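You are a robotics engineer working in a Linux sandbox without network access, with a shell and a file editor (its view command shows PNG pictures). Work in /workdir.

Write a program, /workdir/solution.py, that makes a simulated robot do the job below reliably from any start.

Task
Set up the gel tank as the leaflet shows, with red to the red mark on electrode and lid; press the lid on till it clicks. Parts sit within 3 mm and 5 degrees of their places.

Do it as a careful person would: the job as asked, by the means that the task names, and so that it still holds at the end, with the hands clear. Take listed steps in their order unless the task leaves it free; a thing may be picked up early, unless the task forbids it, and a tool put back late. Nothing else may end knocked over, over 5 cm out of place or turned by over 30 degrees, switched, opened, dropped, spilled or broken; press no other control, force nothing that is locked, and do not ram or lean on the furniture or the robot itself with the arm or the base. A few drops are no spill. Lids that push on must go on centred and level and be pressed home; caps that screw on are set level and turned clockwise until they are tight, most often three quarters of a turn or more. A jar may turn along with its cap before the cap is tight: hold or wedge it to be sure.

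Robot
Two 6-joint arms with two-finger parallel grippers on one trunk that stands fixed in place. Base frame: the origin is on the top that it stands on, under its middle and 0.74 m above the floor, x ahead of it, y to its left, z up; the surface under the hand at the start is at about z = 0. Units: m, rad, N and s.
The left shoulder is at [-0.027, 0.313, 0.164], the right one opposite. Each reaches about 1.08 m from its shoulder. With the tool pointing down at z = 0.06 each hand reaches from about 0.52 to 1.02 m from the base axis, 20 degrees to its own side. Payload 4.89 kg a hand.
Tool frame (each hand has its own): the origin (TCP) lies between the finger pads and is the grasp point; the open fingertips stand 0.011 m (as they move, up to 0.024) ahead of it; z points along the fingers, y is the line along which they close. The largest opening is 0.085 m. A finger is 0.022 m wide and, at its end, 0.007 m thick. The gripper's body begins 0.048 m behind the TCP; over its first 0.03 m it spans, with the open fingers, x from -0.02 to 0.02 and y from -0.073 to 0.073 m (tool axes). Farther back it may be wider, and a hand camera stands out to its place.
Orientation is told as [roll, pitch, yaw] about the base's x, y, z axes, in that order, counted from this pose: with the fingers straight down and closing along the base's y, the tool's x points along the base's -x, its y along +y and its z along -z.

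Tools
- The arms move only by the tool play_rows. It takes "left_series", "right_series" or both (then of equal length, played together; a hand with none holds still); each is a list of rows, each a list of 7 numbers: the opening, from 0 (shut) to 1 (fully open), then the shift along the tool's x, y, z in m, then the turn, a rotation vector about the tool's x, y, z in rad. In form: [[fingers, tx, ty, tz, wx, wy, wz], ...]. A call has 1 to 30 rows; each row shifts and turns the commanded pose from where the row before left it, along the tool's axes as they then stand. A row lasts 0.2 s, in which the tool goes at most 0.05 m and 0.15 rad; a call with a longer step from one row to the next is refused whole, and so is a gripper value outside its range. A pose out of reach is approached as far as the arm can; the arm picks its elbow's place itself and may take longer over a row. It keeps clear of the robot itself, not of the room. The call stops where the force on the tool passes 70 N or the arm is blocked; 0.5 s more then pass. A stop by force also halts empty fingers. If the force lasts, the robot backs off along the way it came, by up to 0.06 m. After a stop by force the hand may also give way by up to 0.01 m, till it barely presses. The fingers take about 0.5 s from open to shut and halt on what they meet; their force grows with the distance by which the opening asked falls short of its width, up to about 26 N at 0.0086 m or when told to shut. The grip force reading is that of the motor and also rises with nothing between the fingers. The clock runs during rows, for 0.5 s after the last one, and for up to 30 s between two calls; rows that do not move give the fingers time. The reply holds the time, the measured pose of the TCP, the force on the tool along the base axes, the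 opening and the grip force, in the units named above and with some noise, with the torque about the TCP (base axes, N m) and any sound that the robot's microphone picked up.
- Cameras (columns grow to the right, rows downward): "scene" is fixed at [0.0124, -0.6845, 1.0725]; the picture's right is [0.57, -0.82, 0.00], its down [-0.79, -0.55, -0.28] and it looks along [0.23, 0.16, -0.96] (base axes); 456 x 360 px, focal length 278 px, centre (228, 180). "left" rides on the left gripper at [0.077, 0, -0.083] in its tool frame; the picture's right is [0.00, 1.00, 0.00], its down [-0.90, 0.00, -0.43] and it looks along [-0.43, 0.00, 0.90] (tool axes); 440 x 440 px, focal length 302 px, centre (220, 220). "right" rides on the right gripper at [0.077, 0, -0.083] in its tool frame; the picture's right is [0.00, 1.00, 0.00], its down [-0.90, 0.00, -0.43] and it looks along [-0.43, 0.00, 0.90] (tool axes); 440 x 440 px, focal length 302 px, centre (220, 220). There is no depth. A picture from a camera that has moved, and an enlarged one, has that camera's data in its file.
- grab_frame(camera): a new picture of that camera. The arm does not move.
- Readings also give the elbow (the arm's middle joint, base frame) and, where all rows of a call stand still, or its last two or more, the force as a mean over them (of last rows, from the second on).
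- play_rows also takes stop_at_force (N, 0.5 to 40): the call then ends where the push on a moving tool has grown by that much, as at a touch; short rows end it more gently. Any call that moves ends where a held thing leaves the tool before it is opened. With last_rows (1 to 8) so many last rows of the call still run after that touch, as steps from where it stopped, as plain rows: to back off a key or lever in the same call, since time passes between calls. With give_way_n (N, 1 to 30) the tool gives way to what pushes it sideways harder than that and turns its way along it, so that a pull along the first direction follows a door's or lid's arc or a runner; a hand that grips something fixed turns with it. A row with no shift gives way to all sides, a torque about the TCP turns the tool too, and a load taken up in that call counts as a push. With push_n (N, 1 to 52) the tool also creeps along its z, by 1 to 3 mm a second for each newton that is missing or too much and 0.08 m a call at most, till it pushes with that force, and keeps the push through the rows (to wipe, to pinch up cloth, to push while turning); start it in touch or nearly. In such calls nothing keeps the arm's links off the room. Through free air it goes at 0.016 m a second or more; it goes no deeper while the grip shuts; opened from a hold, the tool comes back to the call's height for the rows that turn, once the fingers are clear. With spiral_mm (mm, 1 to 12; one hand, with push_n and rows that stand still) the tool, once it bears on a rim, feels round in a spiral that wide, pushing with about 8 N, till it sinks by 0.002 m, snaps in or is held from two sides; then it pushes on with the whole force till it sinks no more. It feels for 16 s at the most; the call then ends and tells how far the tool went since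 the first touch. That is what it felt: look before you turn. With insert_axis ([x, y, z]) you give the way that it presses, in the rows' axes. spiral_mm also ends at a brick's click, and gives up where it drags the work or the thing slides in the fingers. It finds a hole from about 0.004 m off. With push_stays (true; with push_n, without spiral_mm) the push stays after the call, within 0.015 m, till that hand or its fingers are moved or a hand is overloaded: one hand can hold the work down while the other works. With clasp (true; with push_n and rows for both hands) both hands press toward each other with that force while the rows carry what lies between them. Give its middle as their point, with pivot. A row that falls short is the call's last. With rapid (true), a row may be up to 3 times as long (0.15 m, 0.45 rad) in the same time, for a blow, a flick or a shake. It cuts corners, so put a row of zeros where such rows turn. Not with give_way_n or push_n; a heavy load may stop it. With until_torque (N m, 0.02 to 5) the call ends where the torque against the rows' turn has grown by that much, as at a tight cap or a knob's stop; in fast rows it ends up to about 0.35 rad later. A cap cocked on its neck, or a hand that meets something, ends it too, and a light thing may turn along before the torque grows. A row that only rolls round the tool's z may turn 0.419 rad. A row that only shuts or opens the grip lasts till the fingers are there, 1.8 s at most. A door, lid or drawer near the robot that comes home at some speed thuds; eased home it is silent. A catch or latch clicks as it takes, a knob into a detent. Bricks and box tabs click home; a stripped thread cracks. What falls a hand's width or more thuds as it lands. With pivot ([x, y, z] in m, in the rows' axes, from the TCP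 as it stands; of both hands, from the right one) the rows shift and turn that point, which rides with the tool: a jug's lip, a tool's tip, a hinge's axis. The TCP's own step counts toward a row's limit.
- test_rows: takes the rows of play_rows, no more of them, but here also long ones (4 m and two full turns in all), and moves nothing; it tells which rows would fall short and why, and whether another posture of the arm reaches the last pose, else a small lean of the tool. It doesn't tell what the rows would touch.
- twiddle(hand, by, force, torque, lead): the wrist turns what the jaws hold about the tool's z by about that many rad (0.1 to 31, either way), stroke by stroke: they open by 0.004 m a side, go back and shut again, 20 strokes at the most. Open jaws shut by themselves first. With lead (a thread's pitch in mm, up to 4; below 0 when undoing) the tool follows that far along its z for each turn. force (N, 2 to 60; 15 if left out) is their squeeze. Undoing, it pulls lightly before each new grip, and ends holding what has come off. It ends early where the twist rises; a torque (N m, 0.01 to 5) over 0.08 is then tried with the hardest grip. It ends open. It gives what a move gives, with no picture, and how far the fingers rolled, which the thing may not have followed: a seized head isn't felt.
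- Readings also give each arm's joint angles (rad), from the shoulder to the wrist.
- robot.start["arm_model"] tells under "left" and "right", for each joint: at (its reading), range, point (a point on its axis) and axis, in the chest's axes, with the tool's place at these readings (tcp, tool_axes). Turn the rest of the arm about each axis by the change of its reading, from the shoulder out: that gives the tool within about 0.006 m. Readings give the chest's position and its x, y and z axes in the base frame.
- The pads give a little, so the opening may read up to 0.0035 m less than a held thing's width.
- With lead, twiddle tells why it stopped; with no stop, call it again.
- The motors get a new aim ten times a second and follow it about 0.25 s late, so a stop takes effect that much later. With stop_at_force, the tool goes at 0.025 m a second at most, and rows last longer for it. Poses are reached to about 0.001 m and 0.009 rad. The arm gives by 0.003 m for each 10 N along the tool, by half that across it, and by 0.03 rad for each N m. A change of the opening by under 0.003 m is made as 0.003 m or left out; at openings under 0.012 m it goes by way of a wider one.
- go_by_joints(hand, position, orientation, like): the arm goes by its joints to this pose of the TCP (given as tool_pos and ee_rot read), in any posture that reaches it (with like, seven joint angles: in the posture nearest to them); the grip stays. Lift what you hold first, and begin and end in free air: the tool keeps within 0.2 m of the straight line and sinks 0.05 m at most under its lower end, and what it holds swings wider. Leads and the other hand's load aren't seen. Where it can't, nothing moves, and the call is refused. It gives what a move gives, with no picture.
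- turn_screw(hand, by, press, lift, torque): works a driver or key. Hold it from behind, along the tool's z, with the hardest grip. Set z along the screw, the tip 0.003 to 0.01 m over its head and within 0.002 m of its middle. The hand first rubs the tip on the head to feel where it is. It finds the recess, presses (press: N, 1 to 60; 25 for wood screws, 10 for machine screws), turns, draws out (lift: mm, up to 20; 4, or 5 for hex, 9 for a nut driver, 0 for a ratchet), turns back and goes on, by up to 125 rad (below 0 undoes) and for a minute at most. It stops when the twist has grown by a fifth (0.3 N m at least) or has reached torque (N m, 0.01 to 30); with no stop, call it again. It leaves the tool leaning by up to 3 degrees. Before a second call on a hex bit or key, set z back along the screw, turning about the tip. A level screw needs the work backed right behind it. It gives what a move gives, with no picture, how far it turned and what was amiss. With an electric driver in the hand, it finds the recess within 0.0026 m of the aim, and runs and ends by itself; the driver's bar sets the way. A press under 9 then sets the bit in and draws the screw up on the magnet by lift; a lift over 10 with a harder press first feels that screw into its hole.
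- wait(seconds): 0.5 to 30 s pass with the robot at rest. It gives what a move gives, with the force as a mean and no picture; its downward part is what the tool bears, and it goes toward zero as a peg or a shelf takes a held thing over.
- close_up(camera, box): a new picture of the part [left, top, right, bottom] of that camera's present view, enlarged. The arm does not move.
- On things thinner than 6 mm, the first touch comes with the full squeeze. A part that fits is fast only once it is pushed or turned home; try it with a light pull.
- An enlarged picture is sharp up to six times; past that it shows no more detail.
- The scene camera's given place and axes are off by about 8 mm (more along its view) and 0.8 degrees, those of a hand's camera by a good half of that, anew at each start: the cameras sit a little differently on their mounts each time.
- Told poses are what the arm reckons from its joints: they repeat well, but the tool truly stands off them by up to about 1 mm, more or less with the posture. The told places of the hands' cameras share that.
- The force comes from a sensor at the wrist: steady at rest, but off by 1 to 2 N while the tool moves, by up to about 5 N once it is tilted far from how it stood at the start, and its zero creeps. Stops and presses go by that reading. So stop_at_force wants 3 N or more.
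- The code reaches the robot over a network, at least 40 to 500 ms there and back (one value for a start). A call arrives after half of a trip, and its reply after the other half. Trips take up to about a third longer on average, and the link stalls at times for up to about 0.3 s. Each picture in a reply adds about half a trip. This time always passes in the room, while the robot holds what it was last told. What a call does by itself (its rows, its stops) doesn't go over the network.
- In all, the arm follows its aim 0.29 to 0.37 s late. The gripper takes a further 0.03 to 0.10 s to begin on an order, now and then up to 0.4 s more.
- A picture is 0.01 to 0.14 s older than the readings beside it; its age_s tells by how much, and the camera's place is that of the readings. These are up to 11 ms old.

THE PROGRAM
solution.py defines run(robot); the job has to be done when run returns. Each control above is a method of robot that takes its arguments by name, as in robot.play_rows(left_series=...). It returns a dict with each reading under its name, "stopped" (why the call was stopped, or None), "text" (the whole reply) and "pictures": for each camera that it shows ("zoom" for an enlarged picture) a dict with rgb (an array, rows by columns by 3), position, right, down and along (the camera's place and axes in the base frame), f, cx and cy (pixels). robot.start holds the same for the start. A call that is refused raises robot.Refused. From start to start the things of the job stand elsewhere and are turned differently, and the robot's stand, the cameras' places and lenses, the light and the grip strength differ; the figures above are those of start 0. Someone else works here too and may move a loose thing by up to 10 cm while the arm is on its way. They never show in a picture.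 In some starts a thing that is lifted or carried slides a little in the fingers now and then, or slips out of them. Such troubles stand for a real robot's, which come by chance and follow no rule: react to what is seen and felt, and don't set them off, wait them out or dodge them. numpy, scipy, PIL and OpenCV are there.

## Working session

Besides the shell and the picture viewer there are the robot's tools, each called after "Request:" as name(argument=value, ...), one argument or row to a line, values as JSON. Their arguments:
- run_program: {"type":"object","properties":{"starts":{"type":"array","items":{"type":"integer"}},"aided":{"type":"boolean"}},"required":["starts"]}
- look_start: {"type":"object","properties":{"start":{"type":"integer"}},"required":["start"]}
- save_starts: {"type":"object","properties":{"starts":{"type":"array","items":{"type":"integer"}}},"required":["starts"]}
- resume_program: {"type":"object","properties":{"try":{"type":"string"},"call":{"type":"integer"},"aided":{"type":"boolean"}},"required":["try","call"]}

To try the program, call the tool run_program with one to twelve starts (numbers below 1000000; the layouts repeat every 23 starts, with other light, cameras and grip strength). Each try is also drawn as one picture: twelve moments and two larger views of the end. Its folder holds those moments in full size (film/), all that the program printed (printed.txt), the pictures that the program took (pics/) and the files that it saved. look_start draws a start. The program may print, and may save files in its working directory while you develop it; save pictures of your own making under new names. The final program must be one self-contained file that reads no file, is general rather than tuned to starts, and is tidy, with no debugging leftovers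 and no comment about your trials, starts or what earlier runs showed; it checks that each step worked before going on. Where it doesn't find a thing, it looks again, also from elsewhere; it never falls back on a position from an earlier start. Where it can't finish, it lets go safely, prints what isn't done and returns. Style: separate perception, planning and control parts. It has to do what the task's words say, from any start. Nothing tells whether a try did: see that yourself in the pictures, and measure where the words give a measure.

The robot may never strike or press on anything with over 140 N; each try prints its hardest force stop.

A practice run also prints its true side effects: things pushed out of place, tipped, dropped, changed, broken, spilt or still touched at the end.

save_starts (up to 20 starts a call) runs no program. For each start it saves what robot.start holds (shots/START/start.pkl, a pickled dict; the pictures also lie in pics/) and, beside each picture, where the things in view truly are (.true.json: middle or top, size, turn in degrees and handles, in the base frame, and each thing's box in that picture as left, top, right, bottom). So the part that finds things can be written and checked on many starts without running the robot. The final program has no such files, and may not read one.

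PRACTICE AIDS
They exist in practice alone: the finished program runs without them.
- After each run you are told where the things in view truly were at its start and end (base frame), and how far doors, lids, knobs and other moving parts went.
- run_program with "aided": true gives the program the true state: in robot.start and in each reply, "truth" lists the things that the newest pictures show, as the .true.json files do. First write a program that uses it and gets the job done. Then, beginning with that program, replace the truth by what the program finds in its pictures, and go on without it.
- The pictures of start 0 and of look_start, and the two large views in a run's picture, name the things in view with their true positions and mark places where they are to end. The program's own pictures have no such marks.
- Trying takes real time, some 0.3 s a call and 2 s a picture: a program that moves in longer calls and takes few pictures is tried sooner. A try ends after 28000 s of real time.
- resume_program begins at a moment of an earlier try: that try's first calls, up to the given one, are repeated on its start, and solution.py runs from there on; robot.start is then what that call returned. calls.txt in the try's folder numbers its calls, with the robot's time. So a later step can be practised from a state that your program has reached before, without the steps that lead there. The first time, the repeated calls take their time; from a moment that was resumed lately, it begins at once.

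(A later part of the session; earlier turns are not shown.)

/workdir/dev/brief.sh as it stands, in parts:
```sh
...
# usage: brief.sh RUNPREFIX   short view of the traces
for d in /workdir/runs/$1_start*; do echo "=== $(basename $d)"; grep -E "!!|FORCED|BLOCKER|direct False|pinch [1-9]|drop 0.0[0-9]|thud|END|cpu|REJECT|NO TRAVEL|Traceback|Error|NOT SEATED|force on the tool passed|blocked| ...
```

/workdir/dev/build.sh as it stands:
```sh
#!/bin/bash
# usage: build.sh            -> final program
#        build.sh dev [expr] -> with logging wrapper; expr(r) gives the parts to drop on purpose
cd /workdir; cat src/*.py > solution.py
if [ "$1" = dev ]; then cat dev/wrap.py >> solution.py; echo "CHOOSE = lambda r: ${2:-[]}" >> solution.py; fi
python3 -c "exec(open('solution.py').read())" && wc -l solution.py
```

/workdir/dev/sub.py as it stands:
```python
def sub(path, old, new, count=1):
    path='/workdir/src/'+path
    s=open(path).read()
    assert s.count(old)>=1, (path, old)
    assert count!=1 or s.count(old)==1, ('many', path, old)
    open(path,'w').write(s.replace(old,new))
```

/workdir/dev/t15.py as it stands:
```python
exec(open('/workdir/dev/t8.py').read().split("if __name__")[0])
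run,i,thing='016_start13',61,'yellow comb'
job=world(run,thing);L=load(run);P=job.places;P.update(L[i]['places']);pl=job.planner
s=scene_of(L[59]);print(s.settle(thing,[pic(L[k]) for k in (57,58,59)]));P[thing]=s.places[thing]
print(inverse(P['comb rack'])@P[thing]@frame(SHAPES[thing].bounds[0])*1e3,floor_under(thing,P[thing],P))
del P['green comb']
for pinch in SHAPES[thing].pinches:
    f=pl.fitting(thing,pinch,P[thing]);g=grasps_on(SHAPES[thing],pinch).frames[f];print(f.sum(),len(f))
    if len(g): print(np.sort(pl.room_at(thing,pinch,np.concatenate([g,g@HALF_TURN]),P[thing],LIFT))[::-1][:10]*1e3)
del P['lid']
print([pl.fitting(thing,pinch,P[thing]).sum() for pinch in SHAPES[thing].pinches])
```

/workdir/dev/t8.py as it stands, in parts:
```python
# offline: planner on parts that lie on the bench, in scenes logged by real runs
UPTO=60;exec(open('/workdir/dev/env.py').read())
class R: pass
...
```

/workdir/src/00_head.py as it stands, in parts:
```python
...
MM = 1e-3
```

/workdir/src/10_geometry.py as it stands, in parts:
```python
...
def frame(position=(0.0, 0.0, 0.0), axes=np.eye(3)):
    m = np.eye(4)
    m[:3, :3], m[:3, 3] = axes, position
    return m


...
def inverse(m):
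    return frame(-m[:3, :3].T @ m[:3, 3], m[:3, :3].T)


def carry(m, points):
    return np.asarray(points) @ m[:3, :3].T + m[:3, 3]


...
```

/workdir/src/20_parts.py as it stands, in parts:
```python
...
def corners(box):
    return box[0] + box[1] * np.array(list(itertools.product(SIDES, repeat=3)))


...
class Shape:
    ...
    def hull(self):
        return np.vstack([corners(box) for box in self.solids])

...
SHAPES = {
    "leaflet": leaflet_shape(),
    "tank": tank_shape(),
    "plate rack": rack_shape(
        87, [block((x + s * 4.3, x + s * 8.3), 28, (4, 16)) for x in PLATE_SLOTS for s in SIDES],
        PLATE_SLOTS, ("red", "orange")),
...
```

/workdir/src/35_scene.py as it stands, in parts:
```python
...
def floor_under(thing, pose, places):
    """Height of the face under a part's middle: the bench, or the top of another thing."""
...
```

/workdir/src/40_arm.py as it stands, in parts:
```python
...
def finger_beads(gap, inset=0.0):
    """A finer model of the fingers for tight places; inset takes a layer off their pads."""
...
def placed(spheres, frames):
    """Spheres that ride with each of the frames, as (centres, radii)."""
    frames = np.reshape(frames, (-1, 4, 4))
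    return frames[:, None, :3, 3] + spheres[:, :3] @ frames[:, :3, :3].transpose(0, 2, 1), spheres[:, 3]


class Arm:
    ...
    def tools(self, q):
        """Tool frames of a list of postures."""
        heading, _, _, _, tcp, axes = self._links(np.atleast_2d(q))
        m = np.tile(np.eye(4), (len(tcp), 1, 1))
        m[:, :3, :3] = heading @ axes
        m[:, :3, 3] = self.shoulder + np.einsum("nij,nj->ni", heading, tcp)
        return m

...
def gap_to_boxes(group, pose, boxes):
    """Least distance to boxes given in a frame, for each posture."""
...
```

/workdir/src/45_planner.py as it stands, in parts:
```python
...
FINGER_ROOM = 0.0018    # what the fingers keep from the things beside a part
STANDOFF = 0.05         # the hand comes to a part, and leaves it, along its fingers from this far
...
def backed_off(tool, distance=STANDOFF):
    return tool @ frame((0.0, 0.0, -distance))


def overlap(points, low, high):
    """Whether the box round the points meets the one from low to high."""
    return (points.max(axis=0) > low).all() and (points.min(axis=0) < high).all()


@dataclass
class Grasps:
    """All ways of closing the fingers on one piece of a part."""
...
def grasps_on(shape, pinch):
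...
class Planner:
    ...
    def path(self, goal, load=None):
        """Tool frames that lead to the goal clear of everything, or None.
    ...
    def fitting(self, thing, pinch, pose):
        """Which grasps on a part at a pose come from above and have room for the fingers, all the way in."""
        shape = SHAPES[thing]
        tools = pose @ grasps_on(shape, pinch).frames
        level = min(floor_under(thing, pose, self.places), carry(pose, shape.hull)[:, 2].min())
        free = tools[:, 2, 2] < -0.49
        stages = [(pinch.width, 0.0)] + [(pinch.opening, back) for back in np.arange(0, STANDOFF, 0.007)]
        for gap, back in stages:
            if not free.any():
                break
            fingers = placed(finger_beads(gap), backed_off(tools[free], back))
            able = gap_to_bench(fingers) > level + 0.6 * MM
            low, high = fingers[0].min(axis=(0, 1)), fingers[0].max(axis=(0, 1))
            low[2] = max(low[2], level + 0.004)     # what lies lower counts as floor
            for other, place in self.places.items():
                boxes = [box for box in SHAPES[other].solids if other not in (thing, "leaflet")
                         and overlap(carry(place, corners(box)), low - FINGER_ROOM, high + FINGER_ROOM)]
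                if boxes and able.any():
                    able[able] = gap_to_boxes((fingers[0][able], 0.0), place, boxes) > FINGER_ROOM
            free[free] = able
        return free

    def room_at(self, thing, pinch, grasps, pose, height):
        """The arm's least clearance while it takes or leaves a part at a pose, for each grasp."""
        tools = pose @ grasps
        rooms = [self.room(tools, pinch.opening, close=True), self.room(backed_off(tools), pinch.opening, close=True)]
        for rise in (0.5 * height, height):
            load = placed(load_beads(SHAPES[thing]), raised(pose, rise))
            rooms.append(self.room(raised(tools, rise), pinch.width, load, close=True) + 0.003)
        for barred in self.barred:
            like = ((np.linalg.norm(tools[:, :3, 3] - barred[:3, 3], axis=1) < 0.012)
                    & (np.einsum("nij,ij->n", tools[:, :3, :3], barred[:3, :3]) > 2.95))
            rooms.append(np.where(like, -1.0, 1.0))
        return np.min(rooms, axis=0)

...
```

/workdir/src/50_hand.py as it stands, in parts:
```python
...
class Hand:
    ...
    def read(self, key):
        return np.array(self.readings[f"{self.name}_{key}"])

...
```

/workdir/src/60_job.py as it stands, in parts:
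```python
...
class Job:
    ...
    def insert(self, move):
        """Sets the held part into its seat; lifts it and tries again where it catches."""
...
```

```bash
cd /workdir && export OMP_NUM_THREADS=1 OPENBLAS_NUM_THREADS=1; timeout 400 python3 -m cProfile -s tottime dev/t8.py "['016_start1']" "['purple comb']" 2>&1 | head -24 | cut -c1-170
```

```text
016_start1 purple comb #1 m-14 d8 t38/53 (9s) | VIA #2 m-13 d0 t8/8 -> #1 m-12 d8 t38/53 (43s) | #1 m-13 d8 t38/53 (7s)
         8407668 function calls (8391237 primitive calls) in 59.820 seconds

   Ordered by: internal time

   ncalls  tottime  percall  cumtime  percall filename:lineno(function)
    62073   20.945    0.000   34.364    0.001 40_arm.py:150(gap_to_boxes)
   723906   12.133    0.000   12.133    0.000 {method 'reduce' of 'numpy.ufunc' objects}
    79404    7.449    0.000    7.449    0.000 {built-in method numpy._core._multiarray_umath.c_einsum}
   290380    5.276    0.000    5.304    0.000 10_geometry.py:45(carry)
     8340    2.494    0.000    2.941    0.000 40_arm.py:139(gap_between)
     3823    1.693    0.000    1.709    0.000 40_arm.py:39(placed)
      495    1.479    0.003   48.278    0.098 45_planner.py:223(fitting)
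        3    0.731    0.244    1.848    0.616 45_planner.py:64(grasps_on)
   202040    0.644    0.000    1.014    0.000 20_parts.py:24(corners)
   361652    0.460    0.000    0.460    0.000 {built-in method numpy.array}
    59025    0.442    0.000    0.686    0.000 function_base.py:26(linspace)
     1668    0.389    0.000    0.675    0.000 40_arm.py:159(gap_to_leaflet)
   121828    0.376    0.000    0.376    0.000 {method 'astype' of 'numpy.ndarray' objects}
     3336    0.366    0.000    1.703    0.001 40_arm.py:106(body)
    30032    0.297    0.000    0.402    0.000 _index_tricks_impl.py:344(__getitem__)
      223    0.241    0.001   58.188    0.261 45_planner.py:280(best_move)
    75304    0.241    0.000    0.484    0.000 10_geometry.py:41(inverse)
    30024    0.234    0.000    0.507    0.000 40_arm.py:112(capsule)
```

```bash
cd /workdir && cat > /tmp/e3.py <<'E'
import sys;sys.path.insert(0,'/workdir/dev')
from sub import sub
s=open('/workdir/src/45_planner.py').read()
a=s.index('        free = tools[:, 2, 2] < -0.49');b=s.index('    def room_at(')
s=s[:a]+'''        free, hull = tools[:, 2, 2] < -0.49, carry(pose, shape.hull)[None]
        others = {other: place for other, place in self.places.items() if other not in (thing, "leaflet")
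                  and gap_to_boxes((hull, 0.0), place, [SHAPES[other].bounds])[0] < 0.16}
        stages = [(pinch.width, 0.0)] + [(pinch.opening, back) for back in np.arange(0, STANDOFF, 0.007)]
        for gap, back in stages:
            fingers = placed(finger_beads(gap), backed_off(tools[free], back))[0]
            able = fingers[..., 2].min(axis=1) > level + 0.6 * MM
            for other, place in others.items():
                # What is hardly higher than the floor does not count.
                boxes = [box for box in SHAPES[other].solids if carry(place, corners(box))[:, 2].max() > level + 0.002]
                rows, columns = np.nonzero((fingers[..., 2] < carry(place, SHAPES[other].hull)[:, 2].max() + FINGER_ROOM)
                                           & able[:, None])
                able[rows[touching(fingers[rows, columns], place, boxes)]] = False
            free[free] = able
        return free

'''+s[b:]
a=s.index('def overlap(');b=s.index('@dataclass\nclass Grasps')
s=s[:a]+'''def touching(points, pose, boxes):
    """Indices of the points that have no finger's room from boxes given in a frame."""
    local, found = carry(inverse(pose), points).T.copy(), []
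    for middle, half in boxes:
        near = np.arange(len(points))
        for axis in (1, 0, 2):
            near = near[np.abs(local[axis, near] - middle[axis]) < half[axis] + FINGER_ROOM]
        outside = np.maximum(np.abs(local[:, near].T - middle) - half, 0)
        found.append(near[np.linalg.norm(outside, axis=1) < FINGER_ROOM])
    return np.concatenate(found) if found else []


'''+s[b:]
open('/workdir/src/45_planner.py','w').write(s)
E
python3 /tmp/e3.py; export OMP_NUM_THREADS=1 OPENBLAS_NUM_THREADS=1; timeout 400 python3 -m cProfile -s tottime dev/t8.py "['016_start1']" "['purple comb']" 2>&1 | head -16 | cut -c1-170
```

```text
016_start1 purple comb #1 m-14 d8 t38/53 (4s) | VIA #2 m-13 d0 t8/8 -> #1 m-12 d8 t38/53 (22s) | #1 m-13 d8 t38/53 (2s)
         9441877 function calls (9425450 primitive calls) in 28.308 seconds

   Ordered by: internal time

   ncalls  tottime  percall  cumtime  percall filename:lineno(function)
    24813    3.920    0.000    6.402    0.000 45_planner.py:36(touching)
      495    2.665    0.005   16.150    0.033 45_planner.py:230(fitting)
     8340    2.665    0.000    3.149    0.000 40_arm.py:139(gap_between)
   308401    2.321    0.000    2.352    0.000 10_geometry.py:45(carry)
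    28349    2.319    0.000    2.319    0.000 {method 'nonzero' of 'numpy.ndarray' objects}
   578119    2.297    0.000    2.297    0.000 {method 'reduce' of 'numpy.ufunc' objects}
     5308    1.785    0.000    1.803    0.000 40_arm.py:39(placed)
    59106    1.155    0.000    2.590    0.000 40_arm.py:150(gap_to_boxes)
        3    0.772    0.257    1.892    0.631 45_planner.py:71(grasps_on)
   172907    0.563    0.000    0.899    0.000 20_parts.py:24(corners)
```

```bash
cd /workdir && cat > /tmp/e4.py <<'E'
s=open('/workdir/src/45_planner.py').read()
a=s.index('        free, hull = tools[:, 2, 2] < -0.49');b=s.index('    def room_at(')
s=s[:a]+'''        obstacles = []
        for other, place in self.places.items():
            solids = SHAPES[other].solids
            if other not in (thing, "leaflet") and gap_to_boxes((hull[None], 0.0), place, solids)[0] < 0.16:
                tops = np.array([carry(place, corners(box))[:, 2].max() for box in solids])
                obstacles.append((place, np.array(solids)[tops > level + 0.002], tops.max()))
        free = tools[:, 2, 2] < -0.49
        for gap, back in [(pinch.width, 0.0)] + [(pinch.opening, back) for back in np.arange(0, STANDOFF, 0.007)]:
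            fingers = placed(finger_beads(gap), backed_off(tools[free], back))[0]
            able = fingers[..., 2].min(axis=1) > level + 0.6 * MM
            for place, boxes, top in obstacles:
                rows, columns = np.nonzero((fingers[..., 2] < top + FINGER_ROOM) & able[:, None])
                able[rows[touching(fingers[rows, columns], place, boxes)]] = False
            free[free] = able
        return free

'''+s[b:]
s=s.replace('''        shape = SHAPES[thing]
        tools = pose @ grasps_on(shape, pinch).frames
        level = min(floor_under(thing, pose, self.places), carry(pose, shape.hull)[:, 2].min())
''','''        tools, hull = pose @ grasps_on(SHAPES[thing], pinch).frames, carry(pose, SHAPES[thing].hull)
        level = min(floor_under(thing, pose, self.places), hull[:, 2].min())
''')
open('/workdir/src/45_planner.py','w').write(s)
E
python3 /tmp/e4.py; export OMP_NUM_THREADS=1 OPENBLAS_NUM_THREADS=1; python3 dev/t15.py | tail -5; dev/build.sh dev "[['red electrode','black electrode','carrier','first gate','second gate','lid'][r.integers(6)]] + (['tank ' + list(SEATS)[r.integers(9)]] if r.random() < .25 else [])"
```

```text
0 9542
32 4336
[34.71 34.71 34.16 33.69 33.69 33.51 33.22 33.22 33.21 33.21]
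0 5145
[np.int64(0), np.int64(32), np.int64(0)]
2278 solution.py
```

Request:
run_program(
  starts=[100,101,102,103,104,105,106,107,108,109,110,111],
  aided=true,
)

```text
start 100: the program ran to its end; ended at 655 s after 358 calls; force stops 0; side effects: none; picture: runs/017_start100/film.png
truly, at the start (base frame, m): gel tank middle [0.607, 0.321, 0.024], turned -20.0 degrees; gel carrier middle [0.427, 0.149, 0.018], turned 172.0 degrees; black electrode plate middle [0.238, 0.153, 0.038], turned 45.0 degrees; red electrode plate middle [0.268, 0.183, 0.038], turned 45.0 degrees; casting gate middle [0.298, 0.213, 0.025], turned 45.0 degrees; casting gate middle [0.327, 0.242, 0.025], turned 45.0 degrees; green well comb middle [0.786, 0.546, 0.028], turned 45.0 degrees; yellow well comb middle [0.727, 0.486, 0.028], turned 45.0 degrees; purple well comb middle [0.757, 0.516, 0.028], turned 45.0 degrees; safety lid middle [0.68, 0.609, 0.032], turned -135.0 degrees; gel tank leaflet middle [0.373, 0.635, 0.133], turned 44.0 degrees
truly, at the end (base frame, m): gel tank middle [0.608, 0.322, 0.024], turned -20.0 degrees; gel carrier middle [0.608, 0.323, 0.044], turned 160.0 degrees; black electrode plate middle [0.516, 0.357, 0.048], turned 160.0 degrees; red electrode plate middle [0.7, 0.289, 0.048], turned -20.0 degrees; casting gate middle [0.661, 0.303, 0.047], turned -21.0 degrees; casting gate middle [0.554, 0.343, 0.047], turned -20.0 degrees; green well comb middle [0.582, 0.333, 0.054], turned -21.0 degrees; yellow well comb middle [0.608, 0.323, 0.054], turned -20.0 degrees; purple well comb middle [0.635, 0.313, 0.054], turned -20.0 degrees; safety lid middle [0.494, 0.296, 0.076], turned -154.0 degrees; gel tank leaflet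 middle [0.373, 0.635, 0.133], turned 44.0 degrees
Looking again: the carrier slipped out of the fingers.
Looking again: the lid slipped out of the fingers.
Looking again: the lid slipped out of the fingers.
Stopped: the lid was not found again.
Not done: lid.

start 101: the program ran to its end; ended at 498 s after 285 calls; force stops 0; side effects: none; picture: runs/017_start101/film.png
truly, at the start (base frame, m): gel tank middle [0.491, 0.306, 0.024], turned 162.0 degrees; gel carrier middle [0.101, 0.177, 0.018], turned -85.0 degrees; black electrode plate middle [0.238, 0.153, 0.038], turned 45.0 degrees; red electrode plate middle [0.268, 0.183, 0.038], turned 45.0 degrees; casting gate middle [0.298, 0.213, 0.025], turned 45.0 degrees; casting gate middle [0.327, 0.242, 0.025], turned 45.0 degrees; green well comb middle [0.786, 0.546, 0.028], turned 45.0 degrees; yellow well comb middle [0.727, 0.486, 0.028], turned 45.0 degrees; purple well comb middle [0.757, 0.516, 0.028], turned 45.0 degrees; safety lid middle [0.643, 0.723, 0.032], turned -67.0 degrees; gel tank leaflet middle [0.336, 0.575, 0.133], turned 42.0 degrees
truly, at the end (base frame, m): gel tank middle [0.491, 0.306, 0.024], turned 162.0 degrees; gel carrier middle [0.491, 0.306, 0.044], turned -18.0 degrees; black electrode plate middle [0.584, 0.276, 0.048], turned 162.0 degrees; red electrode plate middle [0.398, 0.336, 0.048], turned 162.0 degrees; casting gate middle [0.437, 0.324, 0.047], turned -18.0 degrees; casting gate middle [0.545, 0.288, 0.047], turned 162.0 degrees; green well comb middle [0.518, 0.297, 0.054], turned -18.0 degrees; yellow well comb middle [0.492, 0.306, 0.054], turned -18.0 degrees; purple well comb middle [0.465, 0.315, 0.054], turned -18.0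 degrees; safety lid middle [0.491, 0.306, 0.072], turned 162.0 degrees; gel tank leaflet middle [0.339, 0.588, 0.133], turned 40.0 degrees
Looking again: the second gate slipped out of the fingers.
Looking again: the second gate slipped out of the fingers.
The gel tank is set up and its lid has clicked.

start 102: the program ran to its end; ended at 511 s after 295 calls; force stops 0; side effects: none; picture: runs/017_start102/film.png
truly, at the start (base frame, m): gel tank middle [0.297, -0.605, 0.025], turned -121.0 degrees; gel carrier middle [0.179, -0.224, 0.018], turned -169.0 degrees; black electrode plate middle [0.34, -0.177, 0.038], turned -90.0 degrees; red electrode plate middle [0.34, -0.219, 0.038], turned -90.0 degrees; casting gate middle [0.34, -0.261, 0.025], turned -90.0 degrees; casting gate middle [0.34, -0.303, 0.025], turned -90.0 degrees; green well comb middle [0.23, -0.842, 0.028], turned -90.0 degrees; yellow well comb middle [0.23, -0.758, 0.028], turned -90.0 degrees; purple well comb middle [0.23, -0.8, 0.028], turned -90.0 degrees; safety lid middle [0.476, -0.875, 0.032], turned 23.0 degrees; crusted electrode middle [0.42, 0.2, 0.023], turned -90.0 degrees; scrap dish middle [0.29, 0.1, 0.013], turned -90.0 degrees
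truly, at the end (base frame, m): gel tank middle [0.297, -0.606, 0.025], turned -122.0 degrees; gel carrier middle [0.297, -0.606, 0.045], turned 58.0 degrees; black electrode plate middle [0.349, -0.522, 0.048], turned -121.0 degrees; red electrode plate middle [0.246, -0.689, 0.048], turned 58.0 degrees; casting gate middle [0.267, -0.654, 0.048], turned -122.0 degrees; casting gate middle [0.327, -0.557, 0.047], turned -121.0 degrees; green well comb middle [0.312, -0.583, 0.054], turned -121.0 degrees; yellow well comb middle [0.297, -0.606, 0.055], turned -122.0 degrees; purple well comb middle [0.282, -0.63, 0.055], turned -122.0 degrees; safety lid middle [0.297, -0.605, 0.073], turned -122.0 degrees; gel tank leaflet middle [0.589, -0.49, 0.133], turned -91.0 degrees
Looking again: the red electrode slipped out of the fingers.
The gel tank is set up and its lid has clicked.

start 103: the program ran to its end; ended at 501 s after 238 calls; force stops 0; side effects: none; picture: runs/017_start103/film.png
truly, at the start (base frame, m): gel tank middle [0.109, -0.658, 0.024], turned 178.0 degrees; gel carrier middle [0.35, -0.592, 0.018], turned 84.0 degrees; black electrode plate middle [0.29, -0.227, 0.038], turned -90.0 degrees; red electrode plate middle [0.29, -0.269, 0.038], turned -90.0 degrees; casting gate middle [0.29, -0.311, 0.025], turned -90.0 degrees; casting gate middle [0.29, -0.353, 0.025], turned -90.0 degrees; green well comb middle [0.18, -0.892, 0.028], turned -90.0 degrees; yellow well comb middle [0.18, -0.808, 0.028], turned -90.0 degrees; purple well comb middle [0.18, -0.85, 0.028], turned -90.0 degrees; safety lid middle [0.301, -0.849, 0.032], turned -92.0 degrees; gel tank leaflet middle [0.498, -0.565, 0.133], turned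 -90.0 degrees
truly, at the end (base frame, m): gel tank middle [0.109, -0.658, 0.024], turned 178.0 degrees; gel carrier middle [0.109, -0.658, 0.044], turned -2.0 degrees; black electrode plate middle [0.207, -0.661, 0.048], turned 178.0 degrees; red electrode plate middle [0.01, -0.655, 0.048], turned 178.0 degrees; casting gate middle [0.166, -0.66, 0.047], turned 178.0 degrees; casting gate middle [0.052, -0.657, 0.047], turned 178.0 degrees; green well comb middle [0.137, -0.659, 0.054], turned 178.0 degrees; yellow well comb middle [0.109, -0.657, 0.054], turned 178.0 degrees; purple well comb middle [0.081, -0.657, 0.054], turned 178.0 degrees; safety lid middle [0.109, -0.658, 0.072], turned 178.0 degrees; clamp nut middle [0.22, 0.262, 0.12], turned -90.0 degrees; clamp bar middle [0.22, 0.35, 0.105], turned -90.0 degrees; gel tank leaflet middle [0.498, -0.565, 0.133], turned -90.0 degrees; electrode cover middle [0.22, 0.35, 0.1], turned -90.0 degrees; reference electrode middle [0.22, 0.294, 0.076], turned -90.0 degrees
Looking again: the black electrode slipped out of the fingers.
The gel tank is set up and its lid has clicked.

start 104: the program ran to its end; ended at 244 s after 106 calls; force stops 0; side effects: none; picture: runs/017_start104/film.png
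truly, at the start (base frame, m): gel tank middle [0.454, 0.195, 0.024], turned 142.0 degrees; gel carrier middle [0.322, 0.063, 0.018], turned -56.0 degrees; black electrode plate middle [0.168, 0.083, 0.038], turned 45.0 degrees; red electrode plate middle [0.197, 0.112, 0.038], turned 45.0 degrees; casting gate middle [0.227, 0.142, 0.025], turned 45.0 degrees; casting gate middle [0.257, 0.172, 0.025], turned 45.0 degrees; green well comb middle [0.716, 0.475, 0.028], turned 45.0 degrees; yellow well comb middle [0.656, 0.416, 0.028], turned 45.0 degrees; purple well comb middle [0.686, 0.445, 0.028], turned 45.0 degrees; safety lid middle [0.814, 0.516, 0.032], turned -49.0 degrees; gel tank leaflet middle [0.356, 0.554, 0.133], turned 29.0 degrees; rotor leaflet middle [0.182, 0.922, 0.133], turned -135.0 degrees
truly, at the end (base frame, m): gel tank middle [0.454, 0.195, 0.024], turned 142.0 degrees; gel carrier middle [0.353, 0.092, 0.018], turned -23.0 degrees; black electrode plate middle [0.532, 0.135, 0.048], turned 142.0 degrees; red electrode plate middle [0.376, 0.254, 0.048], turned 142.0 degrees; casting gate middle [0.227, 0.142, 0.025], turned 45.0 degrees; casting gate middle [0.257, 0.172, 0.025], turned 45.0 degrees; green well comb middle [0.716, 0.475, 0.028], turned 45.0 degrees; yellow well comb middle [0.656, 0.416, 0.028], turned 45.0 degrees; purple well comb middle [0.686, 0.445, 0.028], turned 45.0 degrees; safety lid middle [0.814, 0.516, 0.032], turned -49.0 degrees; gel tank leaflet middle [0.356, 0.554, 0.133], turned 29.0 degrees
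Looking again: the carrier slipped out of the fingers.
Stopped: the carrier was not found again.
Not done: carrier, first gate, second gate, purple comb, yellow comb, green comb, lid.

start 105: the program ran to its end; ended at 1038 s after 498 calls; force stops 0; side effects: none; picture: runs/017_start105/film.png
truly, at the start (base frame, m): gel tank middle [0.252, -0.55, 0.024], turned 100.0 degrees; gel carrier middle [0.118, -0.254, 0.018], turned -179.0 degrees; black electrode plate middle [0.34, -0.177, 0.038], turned -90.0 degrees; red electrode plate middle [0.34, -0.219, 0.038], turned -90.0 degrees; casting gate middle [0.34, -0.261, 0.025], turned -90.0 degrees; casting gate middle [0.34, -0.303, 0.025], turned -90.0 degrees; green well comb middle [0.23, -0.842, 0.028], turned -90.0 degrees; yellow well comb middle [0.23, -0.758, 0.028], turned -90.0 degrees; purple well comb middle [0.23, -0.8, 0.028], turned -90.0 degrees; safety lid middle [0.375, -0.795, 0.032], turned 90.0 degrees; scrap dish middle [0.29, 0.1, 0.013], turned -90.0 degrees; crusted electrode middle [0.42, 0.2, 0.023], turned -90.0 degrees; clamp nut middle [0.27, 0.312, 0.12], turned -90.0 degrees; gel tank leaflet middle [0.581, -0.598, 0.133], turned -95.0 degrees
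truly, at the end (base frame, m): gel tank middle [0.252, -0.565, 0.024], turned 100.0 degrees; gel carrier middle [0.253, -0.565, 0.044], turned 100.0 degrees; black electrode plate middle [0.27, -0.662, 0.048], turned 100.0 degrees; red electrode plate middle [0.235, -0.468, 0.048], turned 100.0 degrees; casting gate middle [0.262, -0.621, 0.047], turned -80.0 degrees; casting gate middle [0.242, -0.508, 0.047], turned -80.0 degrees; green well comb middle [0.257, -0.592, 0.054], turned -80.0 degrees; yellow well comb middle [0.253, -0.565, 0.054], turned -80.0 degrees; purple well comb middle [0.247, -0.538, 0.054], turned -80.0 degrees; safety lid middle [0.252, -0.565, 0.072], turned 100.0 degrees; gel tank leaflet middle [0.583, -0.598, 0.133], turned -95.0 degrees; clamp nut middle [0.27, 0.312, 0.12], turned -90.0 degrees; reference electrode middle [0.27, 0.344, 0.076], turned -90.0 degrees; clamp bar middle [0.27, 0.4, 0.105], turned -90.0 degrees
Looking again: the red electrode slipped out of the fingers.
Looking again: the red electrode slipped out of the fingers.
Looking again: the red electrode slipped out of the fingers.
Looking again: the red electrode can't be brought over its place.
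Looking again: the first gate is not where it was.
Looking again: the green comb slipped out of the fingers.
The gel tank is set up and its lid has clicked.

start 106: the program ran to its end; ended at 401 s after 236 calls; force stops 0; side effects: none; picture: runs/017_start106/film.png
truly, at the start (base frame, m): gel tank middle [0.498, 0.288, 0.024], turned 66.0 degrees; gel carrier middle [0.478, -0.006, 0.018], turned 71.0 degrees; black electrode plate middle [0.168, 0.083, 0.038], turned 45.0 degrees; red electrode plate middle [0.197, 0.112, 0.038], turned 45.0 degrees; casting gate middle [0.227, 0.142, 0.025], turned 45.0 degrees; casting gate middle [0.257, 0.172, 0.025], turned 45.0 degrees; green well comb middle [0.716, 0.475, 0.028], turned 45.0 degrees; yellow well comb middle [0.656, 0.416, 0.028], turned 45.0 degrees; purple well comb middle [0.686, 0.445, 0.028], turned 45.0 degrees; safety lid middle [0.629, 0.582, 0.032], turned 48.0 degrees; gel tank leaflet middle [0.35, 0.578, 0.133], turned 41.0 degrees
truly, at the end (base frame, m): gel tank middle [0.498, 0.288, 0.024], turned 66.0 degrees; gel carrier middle [0.498, 0.288, 0.044], turned 66.0 degrees; black electrode plate middle [0.459, 0.198, 0.048], turned 66.0 degrees; red electrode plate middle [0.537, 0.378, 0.048], turned 66.0 degrees; casting gate middle [0.521, 0.341, 0.047], turned 66.0 degrees; casting gate middle [0.475, 0.236, 0.047], turned 67.0 degrees; green well comb middle [0.486, 0.263, 0.054], turned 67.0 degrees; yellow well comb middle [0.498, 0.288, 0.054], turned 66.0 degrees; purple well comb middle [0.51, 0.314, 0.054], turned 66.0 degrees; safety lid middle [0.498, 0.288, 0.072], turned 66.0 degrees; gel tank leaflet middle [0.35, 0.578, 0.133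], turned 41.0 degrees
Looking again: the second gate slipped out of the fingers.
The gel tank is set up and its lid has clicked.

start 107: the program ran to its end; ended at 497 s after 297 calls; force stops 0; side effects: none; picture: runs/017_start107/film.png
truly, at the start (base frame, m): gel tank middle [0.299, -0.539, 0.024], turned -125.0 degrees; gel carrier middle [0.183, -0.259, 0.018], turned -76.0 degrees; black electrode plate middle [0.34, -0.177, 0.038], turned -90.0 degrees; red electrode plate middle [0.34, -0.219, 0.038], turned -90.0 degrees; casting gate middle [0.34, -0.261, 0.025], turned -90.0 degrees; casting gate middle [0.34, -0.303, 0.025], turned -90.0 degrees; green well comb middle [0.23, -0.842, 0.028], turned -90.0 degrees; yellow well comb middle [0.23, -0.758, 0.028], turned -90.0 degrees; purple well comb middle [0.23, -0.8, 0.028], turned -90.0 degrees; safety lid middle [0.492, -0.87, 0.032], turned -114.0 degrees; gel tank leaflet middle [0.539, -0.506, 0.133], turned -86.0 degrees; crusted electrode middle [0.42, 0.2, 0.023], turned -90.0 degrees; scrap dish middle [0.29, 0.1, 0.013], turned -90.0 degrees
truly, at the end (base frame, m): gel tank middle [0.298, -0.539, 0.024], turned -125.0 degrees; gel carrier middle [0.298, -0.539, 0.044], turned -125.0 degrees; black electrode plate middle [0.354, -0.459, 0.048], turned -125.0 degrees; red electrode plate middle [0.242, -0.619, 0.048], turned -125.0 degrees; casting gate middle [0.265, -0.586, 0.047], turned -125.0 degrees; casting gate middle [0.331, -0.492, 0.047], turned -125.0 degrees; green well comb middle [0.314, -0.516, 0.054], turned -124.0 degrees; yellow well comb middle [0.299, -0.539, 0.054], turned -125.0 degrees; purple well comb middle [0.283, -0.562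, 0.054], turned -124.0 degrees; safety lid middle [0.298, -0.539, 0.072], turned -125.0 degrees; gel tank leaflet middle [0.539, -0.506, 0.133], turned -86.0 degrees; clamp nut middle [0.27, 0.312, 0.12], turned -90.0 degrees; electrode cover middle [0.27, 0.4, 0.1], turned -90.0 degrees
Looking again: the carrier slipped out of the fingers.
Looking again: the fingers missed the carrier.
Looking again: the carrier did not come free.
Looking again: the first gate slipped out of the fingers.
Looking again: the lid slipped out of the fingers.
The gel tank is set up and its lid has clicked.

start 108: the program ran to its end; ended at 636 s after 364 calls; force stops 0; side effects: none; picture: runs/017_start108/film.png
truly, at the start (base frame, m): gel tank middle [0.522, 0.19, 0.024], turned 72.0 degrees; gel carrier middle [0.399, 0.325, 0.018], turned -78.0 degrees; black electrode plate middle [0.238, 0.153, 0.038], turned 45.0 degrees; red electrode plate middle [0.268, 0.183, 0.038], turned 45.0 degrees; casting gate middle [0.298, 0.213, 0.025], turned 45.0 degrees; casting gate middle [0.327, 0.243, 0.025], turned 45.0 degrees; green well comb middle [0.786, 0.546, 0.028], turned 45.0 degrees; yellow well comb middle [0.727, 0.486, 0.028], turned 45.0 degrees; purple well comb middle [0.757, 0.516, 0.028], turned 45.0 degrees; safety lid middle [0.551, 0.549, 0.032], turned 43.0 degrees; gel tank leaflet middle [0.312, 0.589, 0.133], turned 37.0 degrees
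truly, at the end (base frame, m): gel tank middle [0.522, 0.19, 0.024], turned 72.0 degrees; gel carrier middle [0.522, 0.191, 0.044], turned -108.0 degrees; black electrode plate middle [0.492, 0.098, 0.048], turned 72.0 degrees; red electrode plate middle [0.553, 0.284, 0.048], turned 73.0 degrees; casting gate middle [0.54, 0.245, 0.047], turned 72.0 degrees; casting gate middle [0.506, 0.136, 0.047], turned 72.0 degrees; green well comb middle [0.513, 0.164, 0.054], turned 72.0 degrees; yellow well comb middle [0.522, 0.191, 0.054], turned 72.0 degrees; purple well comb middle [0.531, 0.217, 0.054], turned 72.0 degrees; safety lid middle [0.522, 0.19, 0.072], turned 72.0 degrees; gel tank leaflet middle [0.312, 0.589, 0.133], turned 37.0 degrees
Looking again: the carrier slipped out of the fingers.
Looking again: the first gate slipped out of the fingers.
Looking again: the lid slipped out of the fingers.
The gel tank is set up and its lid has clicked.

start 109: the program ran to its end; ended at 449 s after 238 calls; force stops 0; side effects: none; picture: runs/017_start109/film.png
truly, at the start (base frame, m): gel tank middle [0.616, 0.329, 0.024], turned -165.0 degrees; gel carrier middle [0.448, 0.108, 0.018], turned 67.0 degrees; black electrode plate middle [0.238, 0.153, 0.038], turned 45.0 degrees; red electrode plate middle [0.268, 0.183, 0.038], turned 45.0 degrees; casting gate middle [0.298, 0.213, 0.025], turned 45.0 degrees; casting gate middle [0.327, 0.243, 0.025], turned 45.0 degrees; green well comb middle [0.786, 0.546, 0.028], turned 45.0 degrees; yellow well comb middle [0.727, 0.486, 0.028], turned 45.0 degrees; purple well comb middle [0.757, 0.516, 0.028], turned 45.0 degrees; safety lid middle [0.675, 0.616, 0.032], turned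 45.0 degrees; gel tank leaflet middle [0.376, 0.595, 0.133], turned 55.0 degrees
truly, at the end (base frame, m): gel tank middle [0.616, 0.329, 0.024], turned -166.0 degrees; gel carrier middle [0.616, 0.329, 0.044], turned -166.0 degrees; black electrode plate middle [0.711, 0.354, 0.048], turned 14.0 degrees; red electrode plate middle [0.521, 0.306, 0.048], turned 14.0 degrees; casting gate middle [0.561, 0.316, 0.047], turned 14.0 degrees; casting gate middle [0.672, 0.343, 0.047], turned 14.0 degrees; green well comb middle [0.643, 0.336, 0.054], turned 14.0 degrees; yellow well comb middle [0.616, 0.329, 0.054], turned 14.0 degrees; purple well comb middle [0.589, 0.322, 0.054], turned 15.0 degrees; safety lid middle [0.616, 0.329, 0.072], turned -166.0 degrees; gel tank leaflet middle [0.376, 0.595, 0.133], turned 55.0 degrees
Looking again: the first gate slipped out of the fingers.
The gel tank is set up and its lid has clicked.

start 110: the program ran to its end; ended at 446 s after 260 calls; force stops 0; side effects: none; picture: runs/017_start110/film.png
truly, at the start (base frame, m): gel tank middle [0.819, 0.374, 0.024], turned 3.0 degrees; gel carrier middle [0.457, 0.219, 0.018], turned -142.0 degrees; black electrode plate middle [0.38, 0.295, 0.038], turned 45.0 degrees; red electrode plate middle [0.409, 0.325, 0.038], turned 45.0 degrees; casting gate middle [0.439, 0.354, 0.025], turned 45.0 degrees; casting gate middle [0.469, 0.384, 0.025], turned 45.0 degrees; green well comb middle [0.928, 0.687, 0.028], turned 45.0 degrees; yellow well comb middle [0.868, 0.628, 0.028], turned 45.0 degrees; purple well comb middle [0.898, 0.658, 0.028], turned 45.0 degrees; safety lid middle [0.778, 0.74, 0.032], turned -142.0 degrees; gel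 tank leaflet middle [0.455, 0.692, 0.133], turned 39.0 degrees
truly, at the end (base frame, m): gel tank middle [0.819, 0.374, 0.024], turned 3.0 degrees; gel carrier middle [0.82, 0.374, 0.044], turned -176.0 degrees; black electrode plate middle [0.722, 0.369, 0.048], turned 3.0 degrees; red electrode plate middle [0.917, 0.38, 0.048], turned 3.0 degrees; casting gate middle [0.877, 0.377, 0.047], turned 3.0 degrees; casting gate middle [0.762, 0.37, 0.047], turned 3.0 degrees; green well comb middle [0.792, 0.372, 0.054], turned 3.0 degrees; yellow well comb middle [0.82, 0.374, 0.054], turned 4.0 degrees; purple well comb middle [0.847, 0.376, 0.054], turned 4.0 degrees; safety lid middle [0.819, 0.374, 0.072], turned 3.0 degrees
Looking again: the lid slipped out of the fingers.
The gel tank is set up and its lid has clicked.

start 111: the program ran to its end; ended at 489 s after 266 calls; force stops 0; side effects: none; picture: runs/017_start111/film.png
truly, at the start (base frame, m): gel tank middle [0.591, 0.222, 0.024], turned 150.0 degrees; gel carrier middle [0.435, 0.113, 0.018], turned 146.0 degrees; black electrode plate middle [0.238, 0.153, 0.038], turned 45.0 degrees; red electrode plate middle [0.268, 0.183, 0.038], turned 45.0 degrees; casting gate middle [0.298, 0.213, 0.025], turned 45.0 degrees; casting gate middle [0.327, 0.243, 0.025], turned 45.0 degrees; green well comb middle [0.786, 0.546, 0.028], turned 45.0 degrees; yellow well comb middle [0.727, 0.486, 0.028], turned 45.0 degrees; purple well comb middle [0.757, 0.516, 0.028], turned 45.0 degrees; safety lid middle [0.643, 0.607, 0.032], turned -124.0 degrees; gel tank leaflet middle [0.359, 0.592, 0.133], turned 45.0 degrees
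truly, at the end (base frame, m): gel tank middle [0.591, 0.222, 0.024], turned 150.0 degrees; gel carrier middle [0.591, 0.223, 0.044], turned 150.0 degrees; black electrode plate middle [0.676, 0.174, 0.048], turned -30.0 degrees; red electrode plate middle [0.506, 0.271, 0.048], turned 150.0 degrees; casting gate middle [0.541, 0.251, 0.047], turned -30.0 degrees; casting gate middle [0.641, 0.194, 0.047], turned -30.0 degrees; green well comb middle [0.616, 0.209, 0.054], turned -30.0 degrees; yellow well comb middle [0.591, 0.223, 0.054], turned -30.0 degrees; purple well comb middle [0.567, 0.236, 0.054], turned -30.0 degrees; safety lid middle [0.591, 0.222, 0.072], turned 150.0 degrees
Looking again: the black electrode slipped out of the fingers.
The gel tank is set up and its lid has clicked.
```

```bash
cd /workdir && for s in 100 104 105 107; do d=runs/017_start$s; echo "=== $s"; grep -E "!!|FORCED|BLOCKER|direct False|pinch [1-9]|thud|cpu|REJECT|NO TRAVEL|Traceback|Error|force on the tool passed|blocked|OUT OF" $d/trace.txt | cut -c1-150 | sed 's/ play_rows STOP stopped//'; done; grep -h "FORCED WRONG" -c runs/017_*/trace.txt | tr '\n' ' '
```

```text
=== 100
 128.5   FORCED WRONG TANK
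 135.8   REJECT tank 0.15/61 moved 1.0mm 0.0deg err [ 78.8 -13.6   2. ] yaw -11.3/-20.0 tilt 0.0/0
 141.5    REJECT tank 0.09/336 moved 3.5mm 0.7deg err [ 79.2 -17.3   2. ] yaw -10.7/-20.0 tilt 0.0/0
 188.6   FORCED DROP carrier 2 of 8 [506.6 203.1 143.5]
 189.7     #97 play_rows   thud F [-0.8  0.2  0.9] gap 0.0716
 193.1   !! Setback the carrier slipped out of the fingers
 428.4   !! Setback the lid slipped out of the fingers
 520.8    REJECT tank 0.00/0 moved 0.0mm 0.0deg err [ 1.2 -0.1  1.8] yaw -20.4/-20.0 tilt 0.0/0
 592.4      !! Setback the lid slipped out of the fingers
 596.8    REJECT lid 0.28/201 moved 142.9mm 147.1deg err [-99.3 -54.7 -41.6] yaw -147.2/-154.0 tilt 4.4/25
 600.2    REJECT lid 0.31/486 moved 93.6mm 23.1deg err [115.3  30.1  -4.7] yaw -20.9/-154.0 tilt 9.6/25
 605.1    REJECT lid 0.29/690 moved 93.6mm 22.2deg err [115.4  30.8  -6. ] yaw -20.3/-154.0 tilt 8.9/25
 609.4    REJECT lid 0.28/880 moved 93.9mm 22.0deg err [115.8  30.5  -6. ] yaw -20.2/-154.0 tilt 8.7/25
 613.7    REJECT lid 0.28/1045 moved 94.1mm 22.1deg err [116.2  30.4  -6.2] yaw -20.2/-154.0 tilt 8.7/25
 618.8    REJECT lid 0.11/271 moved 346.7mm 136.3deg err [378.  -97.5 -40.1] yaw -136.3/-154.0 tilt 1.5/25
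 624.9    REJECT lid 0.09/419 moved 360.9mm 46.6deg err [  85.8 -376.7  -38.4] yaw 46.4/-154.0 tilt 4.1/25
 634.1    REJECT lid 0.04/239 moved 494.6mm 32.0deg err [-367.4 -296.2  -42.2] yaw -31.9/-154.0 tilt 1.9/25
 642.0    REJECT lid 0.04/239 moved 494.6mm 32.0deg err [-367.4 -296.2  -42.2] yaw -31.9/-154.0 tilt 1.9/25
 648.7    REJECT lid 0.04/239 moved 494.6mm 32.0deg err [-367.4 -296.2  -42.2] yaw -31.9/-154.0 tilt 1.9/25
 648.7   !! Stuck the lid was not found again
 654.6 cpu 69 calls 358 pics 98
=== 104
 169.2   FORCED DROP carrier 6 of 7 [452.5 195.9 111.7]
 174.8   !! Setback the carrier slipped out of the fingers
 180.2    REJECT carrier 0.43/659 moved 31.9mm 142.2deg err [ 97.4 100.8  31.3] yaw 142.3/-23.0 tilt 5.7/180
 183.7    REJECT carrier 0.33/925 moved 25.6mm 142.4deg err [ 92.2 104.2  24.5] yaw 142.4/-23.0 tilt 6.0/180
 188.4    REJECT carrier 0.33/1076 moved 144.6mm 157.0deg err [-2.2  0.7  0.1] yaw 157.0/-23.0 tilt 1.2/180
 199.0    REJECT carrier 0.35/1481 moved 144.8mm 156.9deg err [-2.3  1.  -0.1] yaw 156.9/-23.0 tilt 0.8/180
 204.4    REJECT carrier 0.35/1744 moved 144.8mm 156.9deg err [-2.3  1.   0. ] yaw 156.9/-23.0 tilt 0.9/180
 210.0    REJECT carrier 0.37/1894 moved 144.7mm 156.9deg err [-2.3  1.  -0. ] yaw 156.9/-23.0 tilt 0.8/180
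 218.8    REJECT carrier 0.36/2204 moved 144.7mm 157.0deg err [-2.3  1.  -0. ] yaw 157.0/-23.0 tilt 0.8/180
 225.6    REJECT carrier 0.19/422 moved 501.2mm 129.4deg err [-347.  -124.4    0.1] yaw 129.4/-23.0 tilt 2.3/180
 233.3    REJECT carrier 0.36/2463 moved 144.7mm 157.0deg err [-2.3  1.1 -0. ] yaw 157.0/-23.0 tilt 0.8/180
 239.4    REJECT carrier 0.30/455 moved 500.3mm 178.7deg err [-357.2 -102.    -0.7] yaw 178.7/-23.0 tilt 1.3/180
 239.4   !! Stuck the carrier was not found again
 244.0 cpu 36 calls 106 pics 35
=== 105
  99.4   FORCED WRONG TANK
  99.4   FORCED DROP red electrode 4 of 8 [ 307.3 -382.2  172.9]
 104.3   !! Setback the red electrode slipped out of the fingers
 123.1   = direct True pinch 1 merit 0.011 drop 0.0 tilt 52/37 tip [-5.7  0.  44.8]
 153.5   REJECT tank 0.01/93 moved 0.2mm 0.0deg err [78.4  9.1 -0.3] yaw 79.2/100.0 tilt 0.0/0
 161.4    REJECT tank 0.04/205 moved 3.1mm 0.3deg err [75.6  9.6 -0.3] yaw 79.5/100.0 tilt 0.0/0
 164.6       #74 in row 3 (right hand): the held thing left the tool; the commanded pose is now the measured one thud F [ 0.6 -
 166.8     !! Setback the red electrode slipped out of the fingers
 193.2   = direct False pinch 2 merit 0.007 drop 0.0 tilt 0/0 tip [  3.  -16.5  26. ]
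 251.0   = direct True pinch 1 merit 0.011 drop 0.0 tilt 53/37 tip [-5.7  0.  44.8]
 279.6   REJECT tank 0.02/91 moved 0.1mm 0.0deg err [78.6  9.  -0.3] yaw 79.2/100.0 tilt 0.0/0
 281.6    !! Setback the red electrode slipped out of the fingers
 309.8   = direct False pinch 2 merit 0.001 drop 0.0 tilt 0/0 tip [-3.  15.5 26. ]
 377.1   = direct True pinch 1 merit -0.000 drop 0.0 tilt 38/52 tip [ 3.7  0.  40.8]
 412.1   REJECT tank 0.05/183 moved 0.2mm 0.0deg err [78.8  8.9 -0.3] yaw 79.2/100.0 tilt 0.0/0
 420.2    REJECT tank 0.06/259 moved 1.7mm 0.0deg err [80.3  8.6 -0.4] yaw 79.1/100.0 tilt 0.0/0
 443.2     #191 play_rows  OUT OF REACH  F [-0.4  0.6  0.9] gap 0.0559
 451.4     #193 play_rows  OUT OF REACH  F [-0.4  0.5  0.6] gap 0.0559
 453.9   NO TRAVEL to [ 232.5 -433.9  120.4] from [ 234.1 -433.4  131.1]
 453.9   !! Setback the red electrode can't be brought over its place
 499.5   = direct False pinch 1 merit 0.005 drop 0.0 tilt 45/45 tip [ 4.8  0.  35.7]
 637.2   = direct True pinch 2 merit 0.016 drop 0.0 tilt 8/7 tip [ -5.7 -25.5  25.2]
 698.7   REJECT first gate 0.40/44 moved 0.9mm 0.4deg err [18.6 -0.2 -0.1] yaw 89.9/-90.0 tilt 0.0/0
 698.7   !! Setback the first gate is not where it was
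 929.2   !! Setback the green comb slipped out of the fingers
 982.5   = direct True pinch 1 merit 0.044 drop 0.0 tilt 22/23 tip [ 0.   6.2 53.2]
1024.5     #491 in row 7 (right hand): the arm was blocked (upper arm on something outside); the commanded pose is now  F [ 0.7
1029.0     #493 in row 2 (right hand): the arm was blocked (upper arm on something outside); the commanded pose is now  F [ 0.8
1031.6   NO TRAVEL to [ 205.  -677.9  228.2] from [ 208.1 -675.   229.6]
1036.9 cpu 165 calls 498 pics 135
=== 107
 147.5   FORCED DROP carrier 2 of 13 [ 216.9 -274.6  198.8]
 148.5     #79 play_rows   thud F [ 1.2  0.5 -0.6] gap 0.0716
 151.6   !! Setback the carrier slipped out of the fingers
 176.9   !! Setback the fingers missed the carrier
 201.1   !! Setback the carrier did not come free
 264.4   !! Setback the first gate slipped out of the fingers
 446.1   !! Setback the lid slipped out of the fingers
 496.9 cpu 56 calls 297 pics 74
1 0 0 0 0 1 0 0 0 0 0 0 
```

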